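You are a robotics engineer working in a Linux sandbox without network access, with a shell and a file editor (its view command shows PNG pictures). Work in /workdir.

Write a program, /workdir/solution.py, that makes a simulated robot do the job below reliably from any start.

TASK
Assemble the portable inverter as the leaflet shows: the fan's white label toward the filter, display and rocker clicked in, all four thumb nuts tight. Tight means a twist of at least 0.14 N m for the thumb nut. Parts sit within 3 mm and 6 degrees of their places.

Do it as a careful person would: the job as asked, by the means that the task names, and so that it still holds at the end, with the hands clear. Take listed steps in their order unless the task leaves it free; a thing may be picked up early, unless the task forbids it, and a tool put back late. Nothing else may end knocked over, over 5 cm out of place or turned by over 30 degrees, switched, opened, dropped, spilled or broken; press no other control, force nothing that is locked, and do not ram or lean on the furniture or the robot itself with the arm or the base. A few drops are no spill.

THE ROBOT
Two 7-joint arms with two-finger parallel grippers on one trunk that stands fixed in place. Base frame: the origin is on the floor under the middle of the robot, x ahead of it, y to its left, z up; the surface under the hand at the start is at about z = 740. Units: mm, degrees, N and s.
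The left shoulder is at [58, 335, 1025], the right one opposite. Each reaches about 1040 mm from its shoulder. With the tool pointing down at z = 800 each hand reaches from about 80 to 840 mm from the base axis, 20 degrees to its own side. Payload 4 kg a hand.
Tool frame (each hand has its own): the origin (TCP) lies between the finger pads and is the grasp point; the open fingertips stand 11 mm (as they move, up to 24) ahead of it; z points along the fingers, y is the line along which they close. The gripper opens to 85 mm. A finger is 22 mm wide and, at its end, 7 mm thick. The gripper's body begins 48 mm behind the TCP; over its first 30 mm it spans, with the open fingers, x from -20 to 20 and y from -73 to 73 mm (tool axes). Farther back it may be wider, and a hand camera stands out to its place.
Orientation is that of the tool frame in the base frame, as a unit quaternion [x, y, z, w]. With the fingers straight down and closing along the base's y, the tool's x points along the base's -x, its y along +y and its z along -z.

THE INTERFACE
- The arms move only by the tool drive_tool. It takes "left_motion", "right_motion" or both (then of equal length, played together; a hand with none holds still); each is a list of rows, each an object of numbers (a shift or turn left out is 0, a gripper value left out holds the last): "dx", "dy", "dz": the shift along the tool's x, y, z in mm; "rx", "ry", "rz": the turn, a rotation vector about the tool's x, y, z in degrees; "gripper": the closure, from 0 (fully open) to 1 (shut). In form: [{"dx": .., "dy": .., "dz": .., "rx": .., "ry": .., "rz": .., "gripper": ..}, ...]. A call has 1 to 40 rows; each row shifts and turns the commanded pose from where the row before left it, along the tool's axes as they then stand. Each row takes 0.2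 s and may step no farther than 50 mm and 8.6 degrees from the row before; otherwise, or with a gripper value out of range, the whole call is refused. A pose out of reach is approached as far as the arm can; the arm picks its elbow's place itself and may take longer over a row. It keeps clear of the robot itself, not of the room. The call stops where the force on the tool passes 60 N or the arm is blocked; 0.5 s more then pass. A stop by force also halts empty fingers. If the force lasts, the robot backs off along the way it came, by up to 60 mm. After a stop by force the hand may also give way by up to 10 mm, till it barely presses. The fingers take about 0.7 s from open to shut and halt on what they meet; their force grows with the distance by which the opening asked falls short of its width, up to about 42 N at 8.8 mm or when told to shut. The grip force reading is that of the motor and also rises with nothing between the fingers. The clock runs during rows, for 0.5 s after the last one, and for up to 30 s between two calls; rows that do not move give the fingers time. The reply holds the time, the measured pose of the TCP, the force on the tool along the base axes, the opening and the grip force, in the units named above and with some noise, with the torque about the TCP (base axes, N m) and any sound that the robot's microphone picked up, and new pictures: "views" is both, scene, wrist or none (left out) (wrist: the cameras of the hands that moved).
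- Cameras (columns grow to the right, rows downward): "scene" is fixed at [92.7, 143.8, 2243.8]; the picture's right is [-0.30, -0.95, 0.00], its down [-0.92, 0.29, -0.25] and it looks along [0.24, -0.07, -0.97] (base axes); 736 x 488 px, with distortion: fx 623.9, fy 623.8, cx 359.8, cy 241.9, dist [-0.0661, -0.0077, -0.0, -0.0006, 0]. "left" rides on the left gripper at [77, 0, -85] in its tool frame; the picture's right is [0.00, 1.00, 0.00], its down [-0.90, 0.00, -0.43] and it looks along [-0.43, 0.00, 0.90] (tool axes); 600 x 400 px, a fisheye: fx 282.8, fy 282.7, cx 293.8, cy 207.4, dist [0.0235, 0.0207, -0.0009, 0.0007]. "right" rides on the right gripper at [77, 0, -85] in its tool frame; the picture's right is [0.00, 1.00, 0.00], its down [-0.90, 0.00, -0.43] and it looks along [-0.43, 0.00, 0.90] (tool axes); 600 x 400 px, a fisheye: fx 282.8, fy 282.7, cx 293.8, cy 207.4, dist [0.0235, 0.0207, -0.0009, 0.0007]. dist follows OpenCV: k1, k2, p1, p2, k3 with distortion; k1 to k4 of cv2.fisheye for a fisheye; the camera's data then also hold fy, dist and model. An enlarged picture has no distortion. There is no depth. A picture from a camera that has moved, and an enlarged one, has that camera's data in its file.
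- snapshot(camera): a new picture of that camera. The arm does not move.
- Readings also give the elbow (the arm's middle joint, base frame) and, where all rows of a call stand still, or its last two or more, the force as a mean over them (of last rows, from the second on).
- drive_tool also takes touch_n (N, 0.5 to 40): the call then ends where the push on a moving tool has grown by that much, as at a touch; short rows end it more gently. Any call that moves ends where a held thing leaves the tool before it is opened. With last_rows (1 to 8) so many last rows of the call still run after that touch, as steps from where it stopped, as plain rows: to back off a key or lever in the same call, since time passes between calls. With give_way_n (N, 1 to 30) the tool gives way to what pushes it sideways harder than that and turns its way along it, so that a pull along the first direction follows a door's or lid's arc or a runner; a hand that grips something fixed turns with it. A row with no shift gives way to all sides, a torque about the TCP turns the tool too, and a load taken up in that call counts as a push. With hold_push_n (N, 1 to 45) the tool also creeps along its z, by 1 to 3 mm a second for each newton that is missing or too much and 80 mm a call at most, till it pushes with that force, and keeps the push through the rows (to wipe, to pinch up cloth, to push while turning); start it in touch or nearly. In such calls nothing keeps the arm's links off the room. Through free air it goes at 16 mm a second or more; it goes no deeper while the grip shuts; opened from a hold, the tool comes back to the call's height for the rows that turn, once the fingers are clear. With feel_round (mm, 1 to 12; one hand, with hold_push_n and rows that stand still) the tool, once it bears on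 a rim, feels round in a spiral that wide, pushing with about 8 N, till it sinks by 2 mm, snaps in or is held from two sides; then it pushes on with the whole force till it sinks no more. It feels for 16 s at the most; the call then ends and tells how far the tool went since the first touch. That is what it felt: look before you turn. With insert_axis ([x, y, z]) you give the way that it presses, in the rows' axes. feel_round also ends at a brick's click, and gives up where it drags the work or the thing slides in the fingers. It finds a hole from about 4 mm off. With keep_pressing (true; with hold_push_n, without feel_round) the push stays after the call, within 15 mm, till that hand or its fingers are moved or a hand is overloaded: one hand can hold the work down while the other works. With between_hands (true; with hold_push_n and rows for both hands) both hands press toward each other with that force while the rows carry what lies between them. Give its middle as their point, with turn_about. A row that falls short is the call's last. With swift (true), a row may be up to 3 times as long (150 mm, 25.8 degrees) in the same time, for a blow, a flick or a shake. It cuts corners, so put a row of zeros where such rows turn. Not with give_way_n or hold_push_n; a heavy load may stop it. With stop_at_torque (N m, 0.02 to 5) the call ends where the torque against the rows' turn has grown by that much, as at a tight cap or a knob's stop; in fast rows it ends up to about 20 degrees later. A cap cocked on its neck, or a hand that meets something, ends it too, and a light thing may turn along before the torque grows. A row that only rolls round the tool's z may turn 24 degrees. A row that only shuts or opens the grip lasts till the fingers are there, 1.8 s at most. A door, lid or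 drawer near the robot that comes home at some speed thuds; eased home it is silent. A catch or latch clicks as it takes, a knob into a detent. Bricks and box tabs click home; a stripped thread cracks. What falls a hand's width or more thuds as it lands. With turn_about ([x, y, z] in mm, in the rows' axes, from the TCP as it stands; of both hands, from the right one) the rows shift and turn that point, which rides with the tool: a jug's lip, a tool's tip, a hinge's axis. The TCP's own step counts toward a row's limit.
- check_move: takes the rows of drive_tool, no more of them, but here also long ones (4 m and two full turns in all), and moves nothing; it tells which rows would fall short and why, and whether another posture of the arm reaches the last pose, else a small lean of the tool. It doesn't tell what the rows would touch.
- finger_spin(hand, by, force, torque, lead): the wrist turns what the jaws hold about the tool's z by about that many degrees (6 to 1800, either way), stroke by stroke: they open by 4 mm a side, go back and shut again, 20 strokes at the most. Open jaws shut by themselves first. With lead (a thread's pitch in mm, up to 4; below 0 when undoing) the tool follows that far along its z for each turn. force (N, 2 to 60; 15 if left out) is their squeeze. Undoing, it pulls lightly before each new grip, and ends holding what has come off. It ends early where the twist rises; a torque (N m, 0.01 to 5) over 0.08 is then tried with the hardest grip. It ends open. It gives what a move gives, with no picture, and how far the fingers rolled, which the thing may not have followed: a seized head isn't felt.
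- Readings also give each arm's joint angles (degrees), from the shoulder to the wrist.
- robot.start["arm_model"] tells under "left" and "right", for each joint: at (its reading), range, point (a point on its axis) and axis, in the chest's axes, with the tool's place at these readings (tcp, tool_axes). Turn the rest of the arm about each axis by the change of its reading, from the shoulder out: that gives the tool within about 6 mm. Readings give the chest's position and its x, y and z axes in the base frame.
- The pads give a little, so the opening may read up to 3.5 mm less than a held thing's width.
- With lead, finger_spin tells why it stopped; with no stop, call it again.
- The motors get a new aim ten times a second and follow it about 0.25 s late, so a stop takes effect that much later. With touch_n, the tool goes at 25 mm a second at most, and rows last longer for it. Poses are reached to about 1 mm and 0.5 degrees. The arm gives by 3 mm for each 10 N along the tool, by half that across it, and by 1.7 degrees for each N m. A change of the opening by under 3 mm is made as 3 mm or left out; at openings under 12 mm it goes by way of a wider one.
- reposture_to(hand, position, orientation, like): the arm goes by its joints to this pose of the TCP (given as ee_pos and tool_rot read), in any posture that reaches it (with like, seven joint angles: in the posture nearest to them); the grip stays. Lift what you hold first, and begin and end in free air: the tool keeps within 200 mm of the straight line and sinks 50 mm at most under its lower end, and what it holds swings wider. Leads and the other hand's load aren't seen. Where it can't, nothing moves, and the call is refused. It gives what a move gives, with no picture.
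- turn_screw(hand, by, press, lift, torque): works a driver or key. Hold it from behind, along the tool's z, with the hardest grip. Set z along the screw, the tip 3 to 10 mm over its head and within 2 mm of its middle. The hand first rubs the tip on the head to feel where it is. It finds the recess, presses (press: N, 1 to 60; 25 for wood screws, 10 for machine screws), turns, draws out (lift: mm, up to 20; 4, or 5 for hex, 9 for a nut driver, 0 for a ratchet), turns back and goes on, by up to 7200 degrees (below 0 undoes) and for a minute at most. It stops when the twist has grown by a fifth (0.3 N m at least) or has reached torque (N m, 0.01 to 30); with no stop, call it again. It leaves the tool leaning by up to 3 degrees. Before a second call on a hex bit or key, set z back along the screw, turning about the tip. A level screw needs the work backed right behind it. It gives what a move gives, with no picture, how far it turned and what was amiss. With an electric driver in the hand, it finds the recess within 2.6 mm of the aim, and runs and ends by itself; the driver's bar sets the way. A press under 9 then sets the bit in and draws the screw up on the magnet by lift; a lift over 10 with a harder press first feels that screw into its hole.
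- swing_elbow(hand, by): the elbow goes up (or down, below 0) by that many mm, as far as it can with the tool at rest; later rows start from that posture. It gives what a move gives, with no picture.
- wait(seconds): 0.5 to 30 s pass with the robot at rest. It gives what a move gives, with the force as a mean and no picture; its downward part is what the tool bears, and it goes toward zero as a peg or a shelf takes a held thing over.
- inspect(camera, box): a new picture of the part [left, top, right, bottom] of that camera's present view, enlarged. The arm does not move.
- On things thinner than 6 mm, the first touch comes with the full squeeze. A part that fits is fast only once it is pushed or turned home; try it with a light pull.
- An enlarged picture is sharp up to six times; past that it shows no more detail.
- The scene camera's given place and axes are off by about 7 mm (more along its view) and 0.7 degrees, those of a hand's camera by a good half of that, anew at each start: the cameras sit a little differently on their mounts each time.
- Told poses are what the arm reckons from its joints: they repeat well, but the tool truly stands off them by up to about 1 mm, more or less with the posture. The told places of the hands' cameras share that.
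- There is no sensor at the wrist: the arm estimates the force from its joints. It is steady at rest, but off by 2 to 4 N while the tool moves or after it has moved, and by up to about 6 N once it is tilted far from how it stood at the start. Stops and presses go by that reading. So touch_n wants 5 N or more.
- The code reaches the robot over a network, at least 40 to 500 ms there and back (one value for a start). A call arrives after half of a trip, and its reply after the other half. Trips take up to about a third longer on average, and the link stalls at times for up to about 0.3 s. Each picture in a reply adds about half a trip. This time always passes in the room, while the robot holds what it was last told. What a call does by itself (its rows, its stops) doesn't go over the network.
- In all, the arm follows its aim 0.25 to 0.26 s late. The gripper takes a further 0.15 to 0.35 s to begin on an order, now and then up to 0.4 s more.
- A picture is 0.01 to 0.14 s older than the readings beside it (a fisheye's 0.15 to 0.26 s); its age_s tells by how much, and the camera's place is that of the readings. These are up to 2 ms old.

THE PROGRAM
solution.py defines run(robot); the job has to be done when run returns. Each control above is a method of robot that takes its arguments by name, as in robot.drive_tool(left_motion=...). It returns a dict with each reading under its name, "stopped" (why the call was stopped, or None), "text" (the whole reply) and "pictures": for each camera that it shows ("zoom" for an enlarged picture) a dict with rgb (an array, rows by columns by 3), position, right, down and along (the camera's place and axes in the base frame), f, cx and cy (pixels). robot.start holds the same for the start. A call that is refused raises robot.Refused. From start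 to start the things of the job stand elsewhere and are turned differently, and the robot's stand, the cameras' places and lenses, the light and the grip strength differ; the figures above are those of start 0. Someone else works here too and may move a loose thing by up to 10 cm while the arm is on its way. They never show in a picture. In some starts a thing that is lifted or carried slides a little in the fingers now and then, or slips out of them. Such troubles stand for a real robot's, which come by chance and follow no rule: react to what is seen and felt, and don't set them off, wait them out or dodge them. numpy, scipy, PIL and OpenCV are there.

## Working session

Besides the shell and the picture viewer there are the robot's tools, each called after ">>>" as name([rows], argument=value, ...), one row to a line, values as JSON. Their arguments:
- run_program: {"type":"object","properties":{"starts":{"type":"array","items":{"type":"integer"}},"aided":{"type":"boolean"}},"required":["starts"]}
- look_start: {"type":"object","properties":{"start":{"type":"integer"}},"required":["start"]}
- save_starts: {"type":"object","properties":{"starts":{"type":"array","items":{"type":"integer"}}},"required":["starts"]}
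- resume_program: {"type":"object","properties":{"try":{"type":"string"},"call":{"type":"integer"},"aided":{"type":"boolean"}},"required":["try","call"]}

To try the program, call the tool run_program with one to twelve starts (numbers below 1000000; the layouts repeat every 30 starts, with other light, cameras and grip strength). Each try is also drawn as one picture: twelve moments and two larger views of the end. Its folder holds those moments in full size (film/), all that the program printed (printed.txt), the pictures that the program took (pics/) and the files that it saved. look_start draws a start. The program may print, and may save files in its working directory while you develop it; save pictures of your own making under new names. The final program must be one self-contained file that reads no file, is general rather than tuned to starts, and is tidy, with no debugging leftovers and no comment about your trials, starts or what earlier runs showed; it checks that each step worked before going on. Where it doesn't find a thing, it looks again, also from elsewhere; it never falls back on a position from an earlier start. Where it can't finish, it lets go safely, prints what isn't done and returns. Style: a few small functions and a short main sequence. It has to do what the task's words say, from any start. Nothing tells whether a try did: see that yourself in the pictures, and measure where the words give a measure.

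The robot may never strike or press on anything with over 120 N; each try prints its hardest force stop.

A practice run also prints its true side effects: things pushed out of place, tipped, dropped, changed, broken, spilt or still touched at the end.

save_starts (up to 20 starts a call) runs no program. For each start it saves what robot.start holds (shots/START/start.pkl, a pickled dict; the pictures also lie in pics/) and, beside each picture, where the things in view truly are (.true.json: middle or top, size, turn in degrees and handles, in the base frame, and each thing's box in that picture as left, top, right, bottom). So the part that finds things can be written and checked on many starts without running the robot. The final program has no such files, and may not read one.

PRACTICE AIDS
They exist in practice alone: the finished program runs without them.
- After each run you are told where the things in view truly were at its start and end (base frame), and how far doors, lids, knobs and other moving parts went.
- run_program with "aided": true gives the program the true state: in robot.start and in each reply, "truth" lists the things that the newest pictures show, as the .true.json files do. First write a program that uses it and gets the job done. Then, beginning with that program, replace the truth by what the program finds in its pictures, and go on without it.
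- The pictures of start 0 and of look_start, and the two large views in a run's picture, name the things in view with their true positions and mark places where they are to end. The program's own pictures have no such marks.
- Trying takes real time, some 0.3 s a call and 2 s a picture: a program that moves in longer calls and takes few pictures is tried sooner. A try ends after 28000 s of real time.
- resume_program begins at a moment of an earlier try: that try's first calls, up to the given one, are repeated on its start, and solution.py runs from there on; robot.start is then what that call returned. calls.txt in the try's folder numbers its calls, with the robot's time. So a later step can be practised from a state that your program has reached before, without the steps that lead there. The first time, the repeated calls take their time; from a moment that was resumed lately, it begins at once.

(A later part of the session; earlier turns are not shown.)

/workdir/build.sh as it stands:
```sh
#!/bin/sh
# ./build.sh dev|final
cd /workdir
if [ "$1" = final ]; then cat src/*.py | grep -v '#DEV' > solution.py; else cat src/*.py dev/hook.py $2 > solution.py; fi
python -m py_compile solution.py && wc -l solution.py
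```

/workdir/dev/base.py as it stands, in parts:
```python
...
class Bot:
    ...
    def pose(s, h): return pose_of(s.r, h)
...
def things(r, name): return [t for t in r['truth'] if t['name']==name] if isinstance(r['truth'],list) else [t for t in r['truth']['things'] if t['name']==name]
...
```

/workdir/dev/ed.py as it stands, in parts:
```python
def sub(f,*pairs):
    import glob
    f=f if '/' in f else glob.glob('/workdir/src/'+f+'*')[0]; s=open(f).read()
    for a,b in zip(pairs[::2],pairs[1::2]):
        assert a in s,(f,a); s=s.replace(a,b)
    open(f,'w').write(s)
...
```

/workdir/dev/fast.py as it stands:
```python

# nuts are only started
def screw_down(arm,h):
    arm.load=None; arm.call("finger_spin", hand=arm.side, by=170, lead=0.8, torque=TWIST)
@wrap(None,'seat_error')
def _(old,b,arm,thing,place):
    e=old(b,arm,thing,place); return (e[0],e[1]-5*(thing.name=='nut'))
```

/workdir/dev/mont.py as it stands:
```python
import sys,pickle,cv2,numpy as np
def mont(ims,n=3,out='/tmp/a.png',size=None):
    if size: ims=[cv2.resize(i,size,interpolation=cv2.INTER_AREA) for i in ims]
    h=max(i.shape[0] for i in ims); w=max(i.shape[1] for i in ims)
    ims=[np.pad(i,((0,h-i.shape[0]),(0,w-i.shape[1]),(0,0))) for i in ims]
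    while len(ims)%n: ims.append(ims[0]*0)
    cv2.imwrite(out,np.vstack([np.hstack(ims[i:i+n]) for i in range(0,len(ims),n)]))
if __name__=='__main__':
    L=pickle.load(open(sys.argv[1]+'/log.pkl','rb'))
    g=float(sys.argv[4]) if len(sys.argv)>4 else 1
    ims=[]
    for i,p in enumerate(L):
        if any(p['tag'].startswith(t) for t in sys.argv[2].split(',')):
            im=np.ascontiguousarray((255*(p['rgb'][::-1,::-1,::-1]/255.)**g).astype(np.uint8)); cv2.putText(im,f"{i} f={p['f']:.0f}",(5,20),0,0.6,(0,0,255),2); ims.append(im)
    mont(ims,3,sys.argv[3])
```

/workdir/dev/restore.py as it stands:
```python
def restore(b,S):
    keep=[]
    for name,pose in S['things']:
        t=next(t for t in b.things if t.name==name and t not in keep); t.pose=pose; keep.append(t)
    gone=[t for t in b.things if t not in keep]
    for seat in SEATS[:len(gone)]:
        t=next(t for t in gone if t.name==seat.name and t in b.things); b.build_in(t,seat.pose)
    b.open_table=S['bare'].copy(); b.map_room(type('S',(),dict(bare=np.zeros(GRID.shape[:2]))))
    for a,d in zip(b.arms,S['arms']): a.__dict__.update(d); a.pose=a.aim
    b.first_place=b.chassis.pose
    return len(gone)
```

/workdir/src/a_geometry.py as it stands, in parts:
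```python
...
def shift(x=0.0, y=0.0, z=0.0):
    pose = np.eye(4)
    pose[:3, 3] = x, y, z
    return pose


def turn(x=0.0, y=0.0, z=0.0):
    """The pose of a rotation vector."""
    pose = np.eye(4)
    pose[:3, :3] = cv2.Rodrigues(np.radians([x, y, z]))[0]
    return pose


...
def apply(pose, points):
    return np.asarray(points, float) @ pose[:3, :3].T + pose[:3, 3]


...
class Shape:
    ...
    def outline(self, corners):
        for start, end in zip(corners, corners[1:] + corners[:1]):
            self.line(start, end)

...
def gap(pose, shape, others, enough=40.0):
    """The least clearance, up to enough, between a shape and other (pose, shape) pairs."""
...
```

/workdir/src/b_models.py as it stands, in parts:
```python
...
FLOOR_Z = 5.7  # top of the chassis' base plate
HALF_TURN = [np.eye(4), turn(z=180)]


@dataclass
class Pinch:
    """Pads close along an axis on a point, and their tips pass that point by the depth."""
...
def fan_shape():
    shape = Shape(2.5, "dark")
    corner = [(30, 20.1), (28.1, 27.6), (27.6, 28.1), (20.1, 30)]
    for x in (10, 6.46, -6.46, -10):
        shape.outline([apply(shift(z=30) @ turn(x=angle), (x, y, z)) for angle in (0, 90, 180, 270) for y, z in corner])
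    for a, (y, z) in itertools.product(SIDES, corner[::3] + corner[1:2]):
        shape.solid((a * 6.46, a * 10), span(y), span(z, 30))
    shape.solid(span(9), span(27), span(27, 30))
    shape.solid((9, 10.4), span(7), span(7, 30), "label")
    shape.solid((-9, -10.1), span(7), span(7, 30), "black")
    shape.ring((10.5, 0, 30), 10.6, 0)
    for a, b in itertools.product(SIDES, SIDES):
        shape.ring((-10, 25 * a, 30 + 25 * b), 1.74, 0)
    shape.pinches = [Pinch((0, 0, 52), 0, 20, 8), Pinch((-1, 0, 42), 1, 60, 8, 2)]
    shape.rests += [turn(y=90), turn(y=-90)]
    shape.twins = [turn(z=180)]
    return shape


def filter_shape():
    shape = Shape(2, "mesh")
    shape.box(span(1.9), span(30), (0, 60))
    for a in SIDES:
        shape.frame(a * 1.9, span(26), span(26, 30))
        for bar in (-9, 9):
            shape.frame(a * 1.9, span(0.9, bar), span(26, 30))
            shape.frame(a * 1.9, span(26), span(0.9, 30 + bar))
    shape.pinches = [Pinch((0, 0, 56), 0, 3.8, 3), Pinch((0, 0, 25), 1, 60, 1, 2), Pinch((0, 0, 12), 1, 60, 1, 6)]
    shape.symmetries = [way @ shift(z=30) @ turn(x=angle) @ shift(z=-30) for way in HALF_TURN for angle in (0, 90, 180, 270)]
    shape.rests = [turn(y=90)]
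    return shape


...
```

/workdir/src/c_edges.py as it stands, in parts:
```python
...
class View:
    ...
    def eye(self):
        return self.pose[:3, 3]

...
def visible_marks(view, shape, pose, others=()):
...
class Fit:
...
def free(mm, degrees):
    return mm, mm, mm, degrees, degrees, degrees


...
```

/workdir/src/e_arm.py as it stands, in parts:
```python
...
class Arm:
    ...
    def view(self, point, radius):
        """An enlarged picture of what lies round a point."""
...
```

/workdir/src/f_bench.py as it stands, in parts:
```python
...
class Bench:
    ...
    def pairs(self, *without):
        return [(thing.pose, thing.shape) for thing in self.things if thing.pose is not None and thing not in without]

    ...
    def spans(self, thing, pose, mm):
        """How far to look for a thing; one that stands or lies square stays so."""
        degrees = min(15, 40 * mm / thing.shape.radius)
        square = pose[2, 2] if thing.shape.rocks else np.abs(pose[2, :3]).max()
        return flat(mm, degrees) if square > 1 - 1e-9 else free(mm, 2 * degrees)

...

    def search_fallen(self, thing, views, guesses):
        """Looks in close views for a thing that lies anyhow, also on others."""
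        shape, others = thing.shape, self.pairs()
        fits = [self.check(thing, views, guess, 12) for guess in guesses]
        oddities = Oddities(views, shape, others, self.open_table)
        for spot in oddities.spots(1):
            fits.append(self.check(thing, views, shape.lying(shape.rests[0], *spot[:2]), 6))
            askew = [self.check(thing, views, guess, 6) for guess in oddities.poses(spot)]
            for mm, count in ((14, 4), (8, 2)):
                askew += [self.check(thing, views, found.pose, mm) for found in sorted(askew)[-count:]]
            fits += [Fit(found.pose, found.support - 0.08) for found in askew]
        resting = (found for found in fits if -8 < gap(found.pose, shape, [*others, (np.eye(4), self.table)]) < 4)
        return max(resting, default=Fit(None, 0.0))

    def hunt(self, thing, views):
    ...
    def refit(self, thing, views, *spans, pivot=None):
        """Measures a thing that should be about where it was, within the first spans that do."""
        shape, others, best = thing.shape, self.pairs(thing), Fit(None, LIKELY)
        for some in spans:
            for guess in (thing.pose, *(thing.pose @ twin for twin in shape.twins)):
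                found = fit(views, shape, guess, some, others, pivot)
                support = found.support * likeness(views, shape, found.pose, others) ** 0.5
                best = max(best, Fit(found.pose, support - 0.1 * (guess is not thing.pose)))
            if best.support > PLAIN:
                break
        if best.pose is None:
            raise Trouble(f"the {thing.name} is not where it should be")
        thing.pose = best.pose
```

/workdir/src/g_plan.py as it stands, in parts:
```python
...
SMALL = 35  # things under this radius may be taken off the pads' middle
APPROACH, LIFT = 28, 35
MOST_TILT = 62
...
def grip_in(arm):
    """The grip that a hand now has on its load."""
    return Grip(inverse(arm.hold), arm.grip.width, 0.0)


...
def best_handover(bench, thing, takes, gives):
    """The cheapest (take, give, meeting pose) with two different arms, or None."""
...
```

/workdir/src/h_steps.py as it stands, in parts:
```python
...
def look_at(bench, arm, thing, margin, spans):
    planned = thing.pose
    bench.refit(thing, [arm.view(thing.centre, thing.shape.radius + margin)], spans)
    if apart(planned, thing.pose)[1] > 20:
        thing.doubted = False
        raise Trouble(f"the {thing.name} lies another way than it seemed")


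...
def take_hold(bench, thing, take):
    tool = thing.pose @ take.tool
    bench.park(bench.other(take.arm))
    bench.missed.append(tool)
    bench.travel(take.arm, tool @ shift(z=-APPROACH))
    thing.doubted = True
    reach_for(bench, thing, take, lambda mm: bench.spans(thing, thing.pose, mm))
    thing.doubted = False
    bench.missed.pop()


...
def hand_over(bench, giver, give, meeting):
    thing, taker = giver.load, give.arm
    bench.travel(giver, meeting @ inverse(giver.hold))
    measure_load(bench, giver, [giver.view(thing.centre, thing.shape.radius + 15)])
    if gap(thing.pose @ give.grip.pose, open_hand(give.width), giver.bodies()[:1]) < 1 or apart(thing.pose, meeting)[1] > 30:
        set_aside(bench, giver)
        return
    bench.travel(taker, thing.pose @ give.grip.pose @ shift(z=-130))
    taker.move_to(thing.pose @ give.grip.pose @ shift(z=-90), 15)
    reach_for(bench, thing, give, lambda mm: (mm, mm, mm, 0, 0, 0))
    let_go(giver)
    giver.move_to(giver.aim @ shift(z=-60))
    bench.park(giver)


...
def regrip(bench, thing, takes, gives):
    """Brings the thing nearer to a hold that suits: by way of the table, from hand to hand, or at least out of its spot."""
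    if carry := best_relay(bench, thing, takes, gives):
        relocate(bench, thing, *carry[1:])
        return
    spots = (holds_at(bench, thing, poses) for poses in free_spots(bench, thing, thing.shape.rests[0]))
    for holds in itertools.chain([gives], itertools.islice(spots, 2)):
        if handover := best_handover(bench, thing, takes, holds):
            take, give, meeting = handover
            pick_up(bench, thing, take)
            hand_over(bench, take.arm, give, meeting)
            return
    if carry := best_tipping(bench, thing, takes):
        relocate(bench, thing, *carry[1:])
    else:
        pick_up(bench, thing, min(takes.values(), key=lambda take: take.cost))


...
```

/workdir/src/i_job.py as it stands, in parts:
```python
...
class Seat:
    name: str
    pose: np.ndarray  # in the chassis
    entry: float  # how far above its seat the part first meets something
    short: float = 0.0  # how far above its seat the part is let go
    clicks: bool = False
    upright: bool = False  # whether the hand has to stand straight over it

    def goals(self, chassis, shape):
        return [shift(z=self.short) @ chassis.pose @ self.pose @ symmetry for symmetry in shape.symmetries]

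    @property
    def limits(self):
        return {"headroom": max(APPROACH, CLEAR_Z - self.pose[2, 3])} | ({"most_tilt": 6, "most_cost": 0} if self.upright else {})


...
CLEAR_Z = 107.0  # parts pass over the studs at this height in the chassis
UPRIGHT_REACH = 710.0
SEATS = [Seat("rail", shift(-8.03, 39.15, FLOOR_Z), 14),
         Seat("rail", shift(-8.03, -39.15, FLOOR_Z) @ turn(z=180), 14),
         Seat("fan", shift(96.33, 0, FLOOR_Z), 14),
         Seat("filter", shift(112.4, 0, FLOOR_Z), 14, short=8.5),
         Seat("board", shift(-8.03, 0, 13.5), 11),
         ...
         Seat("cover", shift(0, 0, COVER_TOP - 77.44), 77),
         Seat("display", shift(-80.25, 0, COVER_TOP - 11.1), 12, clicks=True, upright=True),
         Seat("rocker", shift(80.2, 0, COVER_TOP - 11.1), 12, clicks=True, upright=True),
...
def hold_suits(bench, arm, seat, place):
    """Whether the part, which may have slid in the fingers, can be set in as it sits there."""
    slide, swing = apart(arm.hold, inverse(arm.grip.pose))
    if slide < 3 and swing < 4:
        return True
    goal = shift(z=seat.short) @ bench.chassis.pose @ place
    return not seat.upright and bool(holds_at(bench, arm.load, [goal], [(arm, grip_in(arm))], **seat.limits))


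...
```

```bash
cd /workdir && cat dev/t_plan.py; cat dev/resume.py; cat dev/plan.sh; cat dev/ed.py; cat dev/lib.py
```

```text
# offline kinematic run of the whole job from a run's first state: python dev/t_plan.py RUN...
exec(open('/workdir/dev/lib.py').read())
import traceback
class Fake:
    start=shot_start(0)
    class Refused(Exception): pass
    def __init__(s): s.t=0
    def bind(s,b): s.b=b; s.A={a.side:a for a in b.arms}; s.P={a.side:a.aim for a in b.arms}; s.O={h:85 for h in s.A}; s.J={a.side:a.joints for a in b.arms}; s.W={h:0 for h in s.A}
    def reply(s,**k):
        r=dict(stopped=None,text='',heard='snap')
        for h in s.A: r.update({h+'_ee_pos':s.P[h][:3,3],h+'_tool_rot':Rotation.from_matrix(s.P[h][:3,:3]).as_quat(),h+'_opening':s.O[h],h+'_joint angles':s.J[h]})
        return r|k
    def drive_tool(s,**k):
        h='left' if 'left_motion' in k else 'right'; a=s.A[h]; worst=9
        for r in k[h+'_motion']:
            s.t+=0.2
            if 'gripper' in r: s.O[h]=max(s.W[h],85*(1-r['gripper'])); s.W[h]=0; s.t+=1
            p=s.P[h]@shift(*[r.get(x,0) for x in('dx','dy','dz')])@turn(*[r.get(x,0) for x in('rx','ry','rz')])
            j=a.posture(p)
            if j is None: print(f'   !! {h} unreachable row',p[:3,3],[f.name for f in traceback.extract_stack()[3:-3]])
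            else: s.J[h]=j
            s.P[h]=p
            worst=min(worst,gap(p,hand_shape(round(s.O[h])),s.b.pairs(a.load,s.b.other(a).load,CUR[0])+s.b.room+s.b.other(a).bodies()[:1]))
        if worst<0: print(f'   !! {h} hand gap {worst:.1f}',[f.name for f in traceback.extract_stack()[3:-3]])
        s.t+=0.8; return s.reply()
    def reposture_to(s,hand,position,orientation,like):
        s.P[hand]=shift(*position); s.P[hand][:3,:3]=Rotation.from_quat(orientation).as_matrix(); s.t+=1+np.abs(np.array(like)-s.J[hand]).max()/20; s.J[hand]=np.array(like); return s.reply()
    def finger_spin(s,hand,**k): return s.reply(stopped='torque asked',**{'fingers rolled':2})
    def wait(s,seconds): s.t+=1.3; return s.reply()
CUR=[None]
Arm.view=lambda arm,*a,**k:arm.call('wait',seconds=0.5) and None
Bench.refit=lambda *a,**k:None
Bench.survey=lambda b:print('   survey')
side_view=lambda *a:[]; check_label=lambda *a:None; visible_marks=lambda *a:np.zeros(1); fit=lambda v,s,p,*a:Fit(p,1.0)
def seat_error(b,arm,thing,place):
    arm.open_to(60); h=thing.pose[2,3]-(b.chassis.pose@place)[2,3]
    if thing.name=='nut' or getattr(thing,'looked',0): return 0,0
    thing.looked=1; return 0,max(h,3*(thing.name in('display','rocker')))
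_c=close_on
def close_on(thing,hold):
    arm,grip=hold.arm,hold.grip
    if abs(hold.lean)>8: print(' LEAN',hold.lean,apply(grip.pose,(0,0,17)).round(),grip.pose[:3,2],round(hold.cost),end='')
    arm.robot.W[arm.side]=grip.width; CUR[0]=thing; print(f' [{arm.side[0]} w{grip.width:.0f} t{arccos(-arm.pose[2,2]):.0f} e{arm.joints[3]:.0f}',end=''); _c(thing,hold)
_l=let_go
def let_go(arm): print(f' > t{arccos(-arm.pose[2,2]):.0f} e{arm.joints[3]:.0f} j{arm.joints[6]:.0f}{" air" if arm.pose[2,3]>930 else ""}]',end=''); _l(arm)
_m=mount
def mount(b,seat):
    t=time.process_time(); print(' ',seat.name,end=''); _m(b,seat); t=time.process_time()-t; print(f' ({t:.0f}s)' if t>4 else '',end='')
_B=Bench
_p=persist
def persist(b,step,tries=1): return _p(b,step,1)
for r in sys.argv[1:] or ['*']:
  for d in sorted(glob.glob(f'/workdir/dev/states/L{r}.pkl')):
    R=Fake(); b=_B(R); restore(b,pickle.load(open(d,'rb'))); R.bind(b); Bench=lambda robot:b
    for a in b.arms: b.choose_parking(a)
    print(d[-7:-4],end=''); run(R)

exec(open('/workdir/dev/restore.py').read())
def resumed(robot,path):
    S=pickle.load(open(path,'rb'))
    robot.start['pictures']={h:robot.r.snapshot(camera=h)['pictures'][h] for h in('left','right')}; Dev.n+=2
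    b=Bench(robot); k=restore(b,S)
    for a in b.arms: a.read(robot.start)
    return b,k
def main(f):
    whole=globals()['run']
    def run(robot):
        if not robot.start['time_s']: return whole(robot)
        out=sys.stdout; sys.stdout=open('log.txt','w',buffering=1); os.makedirs('ov',exist_ok=True); Dev.t0=time.time(); cv2.setNumThreads(1)
        try: f(Spy(robot))
        except Exception: traceback.print_exc(file=sys.stdout); print(traceback.format_exc()[-250:],file=out)
        print(f'== END call={Dev.n} t={Dev.t} real={time.time()-Dev.t0:.0f} cpu={time.process_time():.0f}')
    globals()['run']=run
cd /workdir; export OMP_NUM_THREADS=1 OPENBLAS_NUM_THREADS=1; (python dev/t_plan.py '?[0-4]' > /tmp/p1 2>&1 & python dev/t_plan.py '?[5-9]' > /tmp/p2 2>&1; wait)
cat /tmp/p1 /tmp/p2 | python -c "
import sys,re
s=sys.stdin.read(); s=re.sub(r'( +!! \w+ unreachable row[^\n]*\n)+',' UNREACH',s)
s=re.sub(r'  [a-z]+ \[[lr] w\d+ t(0|15) e\d+ > t(0|15) e\d+ j-?\d+\](?=  |The)','',s); s=re.sub(r' [je]-?\d+','',s)
s=re.sub(r'(nut|display|rocker) \[\w w\d+ t\d+ > t\d+\] \[\w w\d+ t(0|15) > t(0|15)\]',lambda m:m[1][0].upper()+'R',s); print(re.sub(' +',' ',s).replace('The inverter is assembled.',' OK'))" | cut -c1-300
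def sub(f,*pairs):
    import glob
    f=f if '/' in f else glob.glob('/workdir/src/'+f+'*')[0]; s=open(f).read()
    for a,b in zip(pairs[::2],pairs[1::2]):
        assert a in s,(f,a); s=s.replace(a,b)
    open(f,'w').write(s)
def cut(f,a,b,new):
    import glob
    f=f if '/' in f else glob.glob('/workdir/src/'+f+'*')[0]; s=open(f).read()
    i=s.index(a); j=s.index(b,i+1) if b else len(s); open(f,'w').write(s[:i]+new+s[j:])
import sys,glob,pickle,time,os,json
sys.path.insert(0,'/workdir/dev')
exec(compile(''.join(open(f).read() for f in sorted(glob.glob('/workdir/src/*.py'))),'/workdir/solution.py','exec'))
from mont import mont
from reach import truth
np.set_printoptions(precision=2,suppress=True,linewidth=200)
def P6(x): return shift(*x[:3])@turn(*x[3:])
def V6(T): return np.r_[T[:3,3],rotation_of(T)]
def overlay(view,items,g=0.7,others=()):
    im=np.ascontiguousarray((255*(view.image[...,::-1]/255)**g).astype('u1'))
    for k,(pose,shape) in enumerate(items):
        P,W=marks_from(view,shape,pose); s=visible_marks(view,shape,pose,others)
        a=view.project(P[s]); t=unit(view.project(P[s]+0.1*W[s])-a)
        for u,v in zip(a,t): cv2.line(im,tuple(((u-2.5*v)*16).astype(int)),tuple(((u+2.5*v)*16).astype(int)),[(0,0,255),(0,255,0),(255,0,255),(0,255,255)][k%4],1,cv2.LINE_AA,4)
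    return np.ascontiguousarray(im[::-1,::-1])
NAMES={'inverter chassis':'chassis','board rail':'rail','tested circuit board':'board','case fan':'fan','air filter':'filter','louvred end plate':'louvre','outlet end plate':'outlet','inverter cover':'cover','thumb nut':'nut','display module':'display','power rocker':'rocker','plate stand':'stand'}
from shots import start as shot_start
def unpickle(f):
    f=open(f,'rb'); out=[]
    while True:
        try: out.append(pickle.load(f))
        except EOFError: return out
def rundir(r): return glob.glob(f'/workdir/runs/{r}')[0]
def load_views(r,want=None):
    d=rundir(r); M=unpickle(d+'/views.pkl'); F=sorted(glob.glob(d+'/pics/*zoom.png'),key=lambda f:int(os.path.basename(f).split('_')[0])); V={}
    tint={m['side']:m['tint'] for m in M if m['tint'] is not None}; err={m['side']:m['err'] for m in M}
    st=glob.glob(d+'/state_*.pkl')
    if st:
        for h,a in zip(('right','left'),pickle.load(open(st[0],'rb'))['arms']): tint[h]=a['table_tint']; err[h]=a['mount_error']
    for m,f in zip(M,F[-len(M):]):
        if want and not want(m): continue
        v=View(dict(rgb=cv2.imread(f)[...,::-1],f=m['f'],cx=m['c'][0],cy=m['c'][1]),m['pose']@inverse(m['err'])@err[m['side']],tint.get(m['side']))
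        if m['box'] not in PAD_BOXES: v.block(m['tool'],finger_shape(round(m['opening'])))
        v.m=m; V[m['n']]=v
    return V
def states(r): return sorted(int(f.split('_')[-1][:-4]) for f in glob.glob(rundir(r)+'/state_*.pkl'))
class FakeRobot: start=shot_start(0)
def load_bench(r,n=None):
    S=pickle.load(open(f'{rundir(r)}/state_{n or states(r)[0]}.pkl','rb')); b=Bench(FakeRobot); restore(b,S); return b
exec(open('/workdir/dev/restore.py').read())
exec(open('/workdir/dev/meas.py').read())
```

```bash
cd /workdir && f=runs/033_start249/log.txt; n=$(grep -n '^DROP nut' $f | cut -d: -f1); sed -n "${n},\$p" $f | grep -v '^  #' | cut -c1-150 | head -70; ls runs/033_start249/ov | grep hunt
```

```text
DROP nut 0.18 [518.56  48.62 781.25]
Trouble: the nut was let fall
WHERE persist > mount > fetch
   check chassis [624.  53. 797.] 0.57
   check stand [ 697. -214.  758.] 0.76
   check nut [ 553. -449.  746.] 0.79
   check nut [ 429. -307.  746.] 0.84
   check nut [ 720. -368.  746.] 0.79
HUNT nut 951
   check nut [519.  18. 746.] 0.75
CLOSE left [519.5   17.71 746.5 ] 951
   check nut [520.  18. 746.] 0.54
   check nut [560. 189. 746.] 0.02
   check nut [ 638. -171.  746.] 0.18
   check nut [563.  67. 746.] 0.10
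   check nut [ 602. -156.  746.] 0.00
   check nut [520.  18. 746.] 0.54
   check nut [515.  36. 781.] 0.19
   check nut [520.  18. 746.] 0.54
   check nut [520.  17. 743.] 0.65
   check nut [520.  17. 743.] 0.66
   check nut [520.  17. 743.] 0.66
   check nut [520.  18. 743.] 0.64
   check nut [521.  18. 744.] 0.61
   check nut [520.  18. 743.] 0.64
   check nut [520.  18. 744.] 0.60
   check nut [520.  17. 743.] 0.65
   check nut [520.  17. 743.] 0.66
   check nut [520.  16. 745.] 0.55
   check nut [519.  15. 746.] 0.54
   check nut [519.  16. 748.] 0.55
   check nut [520.  17. 743.] 0.67
   check nut [520.  17. 743.] 0.66
   check nut [520.  17. 743.] 0.67
   check nut [520.  17. 743.] 0.67
   check nut [520.  17. 743.] 0.67
   check nut [520.  17. 743.] 0.66
HUNTED nut (array([520.,  17., 743.]), array([-0.11,  0.04,  0.99]))
SURVEY 958 wall -528.0 [('chassis', [624, 53, 797]), ('stand', [697, -214, 758]), ('rocker', [514, -301, 1082]), ('nut', [553, -449, 746]), ('nut', [4
== STEP 10 nut call=958 t=1774.6 real=2249 cpu=242
Trouble: no hand gets at the nut and its place
WHERE persist > mount > fetch
   check chassis [624.  53. 797.] 0.56
   check stand [ 697. -214.  758.] 0.70
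   check nut [ 553. -449.  746.] 0.80
   check nut [ 429. -307.  746.] 0.85
   check nut [ 720. -368.  746.] 0.80
   check nut [520.  17. 743.] 0.81
SURVEY 982 wall -528.0 [('chassis', [624, 53, 797]), ('stand', [697, -214, 758]), ('rocker', [514, -301, 1083]), ('nut', [553, -449, 746]), ('nut', [4
== STEP 10 nut call=982 t=1815.4 real=2304 cpu=246
Trouble: no hand gets at the nut and its place
WHERE persist > mount > fetch
   check chassis [624.  53. 797.] 0.54
   check stand [ 697. -214.  758.] 0.65
   check nut [ 553. -449.  746.] 0.81
   check nut [ 428. -307.  746.] 0.81
   check nut [ 720. -368.  746.] 0.79
   check nut [520.  18. 743.] 0.79
SURVEY 1006 wall -528.0 [('chassis', [624, 53, 797]), ('stand', [697, -214, 758]), ('rocker', [515, -301, 1083]), ('nut', [553, -449, 746]), ('nut', [
== STEP 10 nut call=1006 t=1860.7 real=2363 cpu=251
Trouble: no hand gets at the nut and its place
WHERE persist > mount > fetch
Trouble: GAVE UP
  FIT refit rocker v[1012] s=0.57 c=0.97 n=[110] d=[-0.01 -0.06 -0.21  0.88 -0.14  0.18]
  FIT refit rocker v[1012] s=0.60 c=0.97 n=[111] d=[-0.07  0.29  0.3  -3.3  -0.12 -0.17]
Not done: nut, nut, nut, nut
== END call=1021 t=1905.8 real=2410 cpu=253
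045_hunt.jpg
048_hunt.jpg
134_hunt.jpg
137_hunt.jpg
225_hunt.jpg
228_hunt.jpg
307_hunt.jpg
310_hunt.jpg
314_hunt.jpg
317_hunt.jpg
468_hunt.jpg
471_hunt.jpg
561_hunt.jpg
564_hunt.jpg
790_hunt.jpg
793_hunt.jpg
954_hunt.jpg
957_hunt.jpg
```

```bash
cd /workdir && f=runs/033_start249/log.txt; n=$(grep -n '^DROP rocker' $f | cut -d: -f1); sed -n "${n},\$p" $f | grep -v '^   ' | sed -n '25,75p' | cut -c1-230
```

```text
  #796 t=1412.7 repost r   p=[598.3, -128.4, 896.4] F=[-2.9, -0.4, 0.6] op=84.8/0.0 [ 11  46  -3  67 -14  71 123]  
  FIT refit rocker v[798] s=0.71 c=1.00 n=[132] d=[ 0.01  0.53 -0.    0.   -0.    0.13]
  #799 t=1415.7 drive_ r 1  p=[598.4, -128.4, 896.5] F=[-2.9, -0.5, 0.7] op=41.2/0.0   
  #800 t=1417.5 drive_ r 6  p=[597.7, -128.6, 795.7] F=[-0.2, -0.1, 0.8] op=41.2/0.0   
  FIT refit rocker v[802] s=0.68 c=1.00 n=[124] d=[-0.46 -0.07 -0.    0.   -0.    0.  ]
  #803 t=1419.7 drive_ r 1  p=[597.2, -127.6, 792.1] F=[-1.4, -0.1, 0.9] op=41.2/0.1   
  #804 t=1421.7 drive_ r 7 {'touch_n': 8.0} p=[595.0, -121.9, 768.0] F=[-1.9, -0.8, 1.9] op=41.2/0.0   
  #805 t=1422.9 drive_ r 1  p=[594.6, -122.2, 769.1] F=[-1.7, -0.5, 2.9] op=32.5/39.3   
  #806 t=1424.4 drive_ r 5  p=[595.0, -121.9, 803.6] F=[-2.3, 0.4, 2.3] op=32.5/39.0   
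  #807 t=1426.2 drive_ r 5  p=[594.8, -122.4, 910.9] F=[-1.3, -0.1, 1.8] op=32.5/39.0   
  #808 t=1432.6 repost r   p=[513.8, -60.4, 933.5] F=[-0.9, -0.1, 0.7] op=32.5/38.8 [  6  44  -1  81 -45  77  16]  
  #809 t=1439.2 repost r   p=[522.5, -19.1, 1015.6] F=[-1.1, -0.9, 1.9] op=32.5/38.5 [  2  44   1  96 -78  83 -89]  
  FIT refit rocker v[811] s=0.48 c=0.99 n=[120] d=[-0.51 -0.05 -1.66 -0.86  1.44 -1.39]
  FIT refit rocker v[811] s=0.60 c=1.00 n=[121] d=[-0.22  0.3  -0.84 -4.87  0.61 -0.51]
  #812 t=1444.1 repost l   p=[496.3, 228.0, 1041.0] F=[1.1, 3.0, -0.4] op=85.1/0.0 [-20  34  -1  91 -52  91 -38]  
  #813 t=1446.2 repost l   p=[520.2, 183.9, 1024.8] F=[1.1, 2.9, -1.1] op=85.1/0.0 [-18  48  -1  88 -63  99 -14]  
Trouble: it found no way there; nothing moved
WHERE persist > mount > fetch > regrip > hand_over > travel > swing_to > swing_to > swing_to > call > call > call > _answer
  #814 t=1450.8 repost l   p=[449.3, 351.0, 1089.4] F=[-0.3, 0.7, -0.5] op=85.1/0.0 [-21   6   5  99 -30  75 -87]  
  #815 t=1454.0 repost r   p=[450.2, -243.1, 1089.5] F=[-1.3, 0.2, 1.3] op=32.5/38.9 [  -5    2    3  104  -29   66 -103]  
  #816 t=1457.7 repost r   p=[516.9, -299.4, 1097.4] F=[-2.3, 0.9, 1.3] op=32.5/38.6 [   7   24    3   67    1   94 -158]  
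  #817 t=1462.0 repost l   p=[521.3, 416.8, 1098.3] F=[-0.1, 0.8, -0.7] op=85.1/0.0 [  -8   26    3   64    1   96 -157]  
  #818 t=1463.0 repost l   p=[549.7, 369.6, 1098.0] F=[-0.1, 1.3, -0.6] op=85.1/0.1 [  -2   29    2   58    2   98 -158]  
  #821 t=1466.5 repost l   p=[617.6, 188.1, 1098.5] F=[-0.5, 1.9, -0.3] op=85.1/0.2 [  15   46    0   28    2  112 -157]  
  #824 t=1469.4 repost l   p=[521.4, 13.1, 1098.8] F=[0.1, 2.3, -0.9] op=85.1/0.0 [  36   42    0   36    2  108 -157]  
  #827 t=1473.4 repost l   p=[521.0, 416.9, 1098.5] F=[0.8, 1.8, -0.5] op=85.1/0.0 [  -8   26    2   64    1   96 -158]  
  #828 t=1474.7 repost r   p=[544.0, -253.4, 1097.3] F=[-0.9, 0.7, 1.2] op=32.5/38.8 [  11   29    2   59    1   97 -158]  
  #831 t=1478.1 repost r   p=[616.8, -168.9, 1097.6] F=[-1.4, -1.0, 0.2] op=32.5/39.2 [  17   47    1   26    1  112 -157]  
  #834 t=1481.3 repost r   p=[511.0, 25.2, 1097.3] F=[-1.5, 0.3, 1.8] op=32.5/39.0 [  39   45   -1   30    3  110 -156]  
  #837 t=1485.0 repost r   p=[516.8, -299.8, 1098.0] F=[-2.1, 0.1, 1.9] op=31.9/38.7 [   7   24    4   67    1   94 -158]  
SURVEY 837 wall -528.0 [('chassis', [624, 53, 797]), ('stand', [697, -214, 758]), ('rocker', [514, -302, 1079]), ('nut', [553, -449, 746]), ('nut', [429, -307, 746]), ('nut', [720, -368, 746]), ('nut', [517, 48, 746])]
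== STEP 9 rocker call=837 t=1485.0 real=1872 cpu=208
  #838 t=1491.9 repost r   p=[467.9, -10.7, 909.0] F=[-1.2, -0.5, 0.6] op=31.9/38.4 [  43   45    1   66    8   83 -134]  
  FIT refit rocker v[840] s=0.60 c=1.00 n=[125] d=[-0.07  0.1  -0.14  0.11 -0.35 -0.08]
  FIT refit rocker v[840] s=0.60 c=1.00 n=[123] d=[-0.11  0.03 -0.24  0.9  -0.22 -0.39]
  #841 t=1495.7 drive_ r 8  p=[467.9, -11.3, 793.3] F=[-1.5, 0.3, 1.9] op=31.9/38.6   
  #842 t=1498.1 drive_ r 9 {'touch_n': 8.0} p=[468.4, -11.1, 769.1] F=[-2.1, 0.1, 3.2] op=32.5/38.9   
  #843 t=1499.1 drive_ r 1  p=[468.2, -11.1, 768.8] F=[-1.2, -1.4, 1.9] op=42.0/0.0   
  #844 t=1500.2 drive_ r 3  p=[470.3, -3.3, 796.4] F=[-1.6, -0.2, 1.7] op=42.0/0.0   
TAKE rocker right w=24.5 tilt=0 cost=0.0 lean=0 grip=[ 0.    0.   -6.61  0.   -0.   90.  ]
  #845 t=1506.7 repost l   p=[449.5, 351.4, 1089.0] F=[0.5, 2.2, -1.4] op=85.1/0.1 [-26   6   0  99 -30  74 -87]  
  #846 t=1508.2 drive_ r 5  p=[470.4, -2.9, 907.1] F=[-2.2, 0.6, 1.1] op=42.0/0.1   
  #847 t=1513.9 repost r   p=[466.8, -18.1, 901.9] F=[-1.7, 0.6, 0.6] op=42.0/0.1 [ 36  35  -1  85   0  60 -38]  
  FIT refit rocker v[849] s=0.55 c=1.00 n=[137] d=[ 0.89 -0.25 -0.    0.   -0.    0.06]
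  #850 t=1516.6 drive_ r 1  p=[466.9, -18.0, 901.9] F=[-1.7, 0.5, 0.9] op=33.9/0.1   
  #851 t=1518.4 drive_ r 6  p=[467.0, -17.1, 796.6] F=[-1.1, -0.1, 0.2] op=33.9/0.0   
  FIT refit rocker v[853] s=0.52 c=1.00 n=[136] d=[ 0.67 -0.09 -0.   -0.    0.   -0.09]
  #854 t=1520.6 drive_ r 1  p=[466.7, -16.4, 793.3] F=[-1.8, -0.3, 0.3] op=33.9/0.2   
  #855 t=1522.6 drive_ r 7 {'touch_n': 8.0} p=[467.0, -17.2, 767.8] F=[-1.5, 0.8, 1.2] op=33.9/0.0   
  #856 t=1523.8 drive_ r 1  p=[466.9, -17.2, 768.7] F=[-1.3, 1.0, 1.8] op=24.9/40.5   
  #857 t=1525.4 drive_ r 5  p=[467.3, -16.9, 803.6] F=[-2.0, 0.6, 0.0] op=24.9/40.2   
```

```bash
cd /workdir && ls runs/033_start249 | head -50 | tr '\n' ' '; S=500 python dev/ov.py '033_start249' 954 957; cat dev/ov.py
```

```text
calls.txt film.png fits.pkl hunt_131.pkl hunt_222.pkl hunt_304.pkl hunt_42.pkl hunt_465.pkl hunt_558.pkl hunt_787.pkl hunt_951.pkl log.txt ov printed.txt solution.py state_1006.pkl state_138.pkl state_180.pkl state_229.pkl state_266.pkl state_318.pkl state_428.pkl state_472.pkl state_49.pkl state_518.pkl state_565.pkl state_607.pkl state_666.pkl state_709.pkl state_750.pkl state_794.pkl state_837.pkl state_889.pkl state_916.pkl state_958.pkl state_96.pkl state_982.pkl views.pkl import sys,glob,cv2,os
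sys.path.insert(0,'/workdir/dev')
from mont import mont
run=glob.glob(f'/workdir/runs/{sys.argv[1]}')[0]; ims=[]
for a in sys.argv[2:]:
    for f in sorted(glob.glob(f'{run}/ov/{a}*.jpg')) or sorted(glob.glob(f'{run}/pics/{a}*.png')) or sorted(glob.glob(f'{run}/{a}')):
        im=cv2.imread(f); cv2.putText(im,os.path.basename(f)[:-4],(5,25),0,0.9,(0,255,255),2); ims.append(im)
s=int(os.environ.get('S',420)); mont(ims,min(len(ims),4 if len(ims)!=6 else 3),size=(s,s*ims[0].shape[0]//ims[0].shape[1]))
```

View /tmp/a.png

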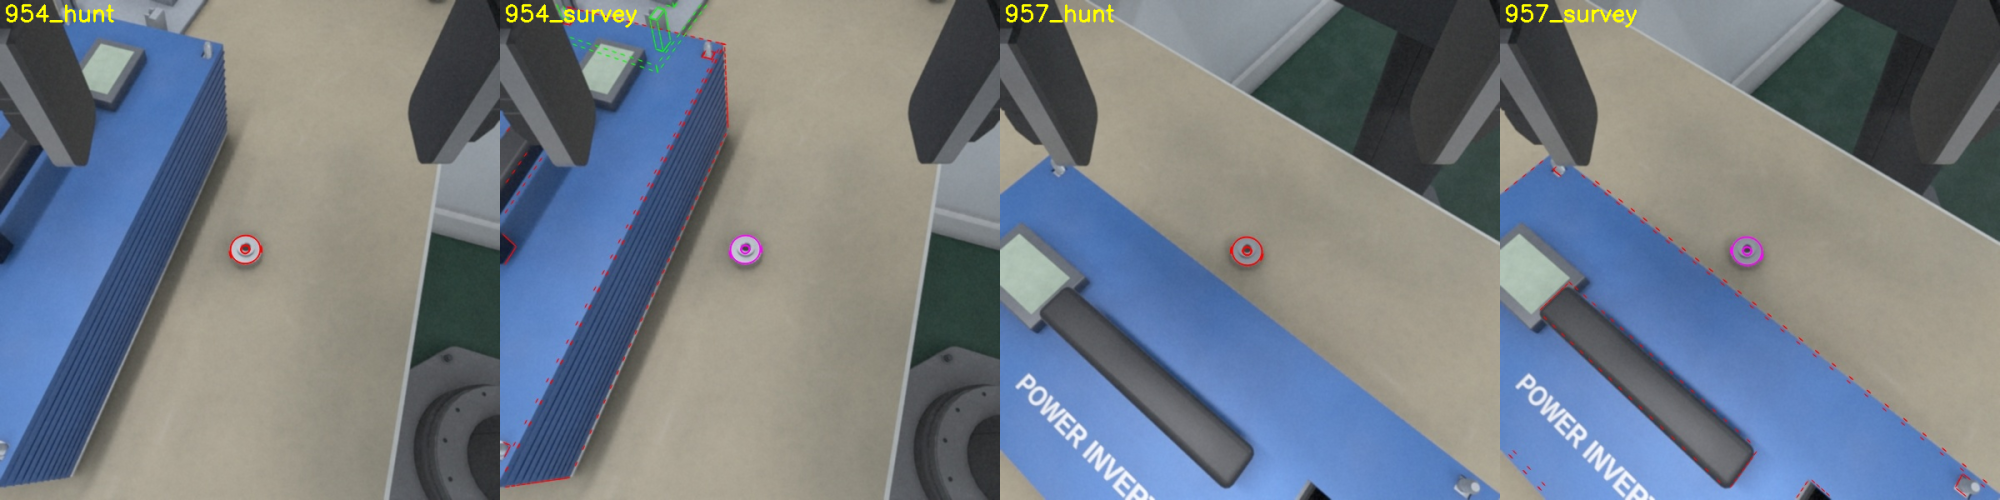

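```bash
cd /workdir && cp -r src /tmp/src_033 && cat > /tmp/e1.py <<'E'
import sys; sys.path.insert(0,'/workdir/dev')
from ed import *
sub('b','''HALF_TURN = [np.eye(4), turn(z=180)]
''','''HALF_TURN = [np.eye(4), turn(z=180)]
QUARTER_TURNS = [shift(z=30) @ turn(x=angle) @ shift(z=-30) for angle in (0, 90, 180, 270)]  # of the fan and the filter
''',
'''        shape.outline([apply(shift(z=30) @ turn(x=angle), (x, y, z)) for angle in (0, 90, 180, 270) for y, z in corner])
''','''        shape.outline([apply(way, (x, y, 30 + z)) for way in QUARTER_TURNS for y, z in corner])
''',
'''    shape.twins = [turn(z=180)]
''','''    shape.symmetries, shape.twins = QUARTER_TURNS, [turn(z=180)]
''',
'''Pinch((0, 0, 25), 1, 60, 1, 2), Pinch((0, 0, 12), 1, 60, 1, 6)]
    shape.symmetries = [way @ shift(z=30) @ turn(x=angle) @ shift(z=-30) for way in HALF_TURN for angle in (0, 90, 180, 270)]
''','''Pinch((0, 0, 25), 1, 60, 1, 10), Pinch((0, 0, 12), 1, 60, 1, 14)]
    shape.symmetries = [way @ other for way in HALF_TURN for other in QUARTER_TURNS]
''')
sub('f','''        resting = (found for found in fits if -8 < gap(found.pose, shape, [*others, (np.eye(4), self.table)]) < 4)
        return max(resting, default=Fit(None, 0.0))
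''','''        return max((found for found in fits if self.supports(found.pose, shape)), default=Fit(None, 0.0))
''',
'''    def search_fallen(''','''    def supports(self, pose, shape):
        """Whether a shape at this pose would rest on the table or on other things."""
        over_table, over_things = gap(pose, shape, [(np.eye(4), self.table)]), gap(pose, shape, self.pairs())
        return over_table > -1.5 - shape.radius / 25 and over_things > -8 and min(over_table, over_things) < 4

    def search_fallen(''',
'''        for some in spans:
            for guess in (thing.pose, *(thing.pose @ twin for twin in shape.twins)):
''','''        twins = shape.twins if abs(thing.pose[2, 0]) < 0.7 else []  # a face that looks up may gleam like a label
        for some in spans:
            for guess in (thing.pose, *(thing.pose @ twin for twin in twins)):
''')
sub('g','arm.grip.width, 0.0)','arm.grip.width, arm.grip.cost)')
sub('h','''    planned = thing.pose
    bench.refit(thing, [arm.view(thing.centre, thing.shape.radius + margin)], spans)
''','''    planned, view = thing.pose, arm.view(thing.centre, thing.shape.radius + margin)
    if visible_marks(view, thing.shape, planned, bench.pairs(thing)).sum() > 25:
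        bench.refit(thing, [view], *spans)
''',
'lambda mm: bench.spans(thing, thing.pose, mm))','lambda mm: [bench.spans(thing, thing.pose, mm)])',
'lambda mm: (mm, mm, mm, 0, 0, 0))','lambda mm: [free(mm, 0), free(mm, 1.5 * mm)])',
'''    for holds in itertools.chain([gives], itertools.islice(spots, 2)):
        if handover := best_handover(bench, thing, takes, holds):
''','''    for holds in itertools.chain([gives], itertools.islice(spots, 2)) if thing.shape.radius > SMALL else []:
        if handover := best_handover(bench, thing, takes, holds):
''')
sub('i','''    upright: bool = False  # whether the hand has to stand straight over it
''','''    most_tilt: float = MOST_TILT  # of the hand
    most_cost: float = math.inf  # of the grip
''',
'''        return {"headroom": max(APPROACH, CLEAR_Z - self.pose[2, 3])} | ({"most_tilt": 6, "most_cost": 0} if self.upright else {})
''','''        return {"headroom": max(APPROACH, CLEAR_Z - self.pose[2, 3]), "most_tilt": self.most_tilt, "most_cost": self.most_cost}
''',
'''UPRIGHT_REACH = 710.0
''','''UPRIGHT = {"most_tilt": 6, "most_cost": 0}
UPRIGHT_REACH = 710.0
''',
'FLOOR_Z), 14),\n         Seat("filter"','FLOOR_Z), 14, most_tilt=32),\n         Seat("filter"',
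'short=8.5)','short=8.5, most_cost=9)',
'upright=True','**UPRIGHT',
'return not seat.upright and bool(','return seat.most_cost > 0 and bool(',
'tries=6','tries=8')
E
python /tmp/e1.py && ./build.sh dev dev/fast.py && grep -n "visible_marks=" dev/t_plan.py && time sh dev/plan.sh
```

```text
2128 solution.py
34:side_view=lambda *a:[]; check_label=lambda *a:None; visible_marks=lambda *a:np.zeros(1); fit=lambda v,s,p,*a:Fit(p,1.0)
L00 louvre [r w14 t1 > t0] [l w58 t45 > t45] RR NR OK
L01 louvre [r w58 t4 > t0] [l w58 t45 > t45] DR RR NR OK
L02 louvre [r w14 t39 > t45] OK
L03 louvre [r w58 t38 > t45] OK
L04 louvre [r w58 t1 > t0] [r w58 t30 > t60] NR OK
L10 louvre [r w58 t0 > t0] [r w58 t45 > t45] rocker [r w24 t4 > t0] OK
L11 louvre [r w58 t5 [l w2 t49 > t42 air] > t0] DR NR NR OK
L12 rail [r w16 t30 > t30] louvre [r w58 t30 > t60] cover [l w16 t30 > t30] [l w16 t0 > t0] NR OK
L13 louvre [r w14 t31 > t60] cover [l w22 t15 > t15] [l w16 t0 > t0] (5s) DR NR OK
L14 louvre [r w14 t29 > t60] DR NR (4s) NR OK
L20 louvre [r w58 t36 > t60] DR NR NR OK
L21 rail [l w14 t0 > t0] [l w16 t0 > t0] outlet [r w2 t30 > t30] louvreTrouble: the louvre is not in sight
Not done: louvre, cover, display, rocker, nut, nut, nut, nut
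L22 rail [l w14 t0 > t0] [l w16 t0 > t0] louvre [r w14 t1 > t0] [r w58 t45 > t45] DR RR NR NR NR OK
L23 rail [r w14 t0 > t0] [l w16 t0 > t0] louvre [r w58 t30 > t60] DR NR NR (4s) NR OK
L24 louvre [r w58 t1 > t0] [r w58 t45 > t45] NR OK
L05 rail [l w14 t0 > t0] [l w16 t0 > t0] louvre [r w58 t1 > t0] [r w58 t30 > t60] NR NR OK
L06 louvre LEAN -56 [ 0. 0. 69.] [ 0. -0. -1.] 61 [r w2 t15 > t0] nut [r w22 t4 > t0] NR OK
L07 louvre [r w58 t7 [l w2 t49 > t42 air] > t0] DR RR NR NR OK
L08 rail [l w14 t0 > t0] [l w16 t0 > t0] louvre [r w58 t1 > t0] [l w58 t30 > t60] RR NR NR OK
L09 louvre [r w58 t1 > t0] [l w58 t45 > t45] RR NR OK
L15 louvre [r w14 t38 > t45] display [l w32 t4 > t0] NR NR OK
L16 louvre [l w58 t29 > t60] NR OK
L17 louvre LEAN 32 [ 0. -40. 68.] [ 0. 0.97 -0.26] 46 [r w2 t56 [l w2 t35 > t40 air] > t0] DR NR nutTrouble: the nut is not in sight
Not done: nut
L18 louvre [r w14 t1 > t0] [l w58 t45 > t45] RR NR OK
L19 louvre [r w58 t30 > t60] NR OK
L25 louvre [r w58 t0 > t0] [r w58 t30 > t60] OK
L26 rail [l w16 t16 > t15] louvre UNREACH LEAN -40 [ 0. -40. 66.] [0. 0.97 0.26] 58 [r w2 t52 [l w2 t56 > t52 air] > t0] DR NR OK
L27 louvre [r w58 t4 > t0] [l w58 t45 > t45] NR OK
L28 louvre [r w58 t45 > t45] NR OK
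L29 louvre [r w58 t1 > t0] [r w58 t30 > t60] cover [l w16 t0 > t0] (4s) NR OK

real	4m27.122s
user	8m38.552s
sys	0m0.527s
```

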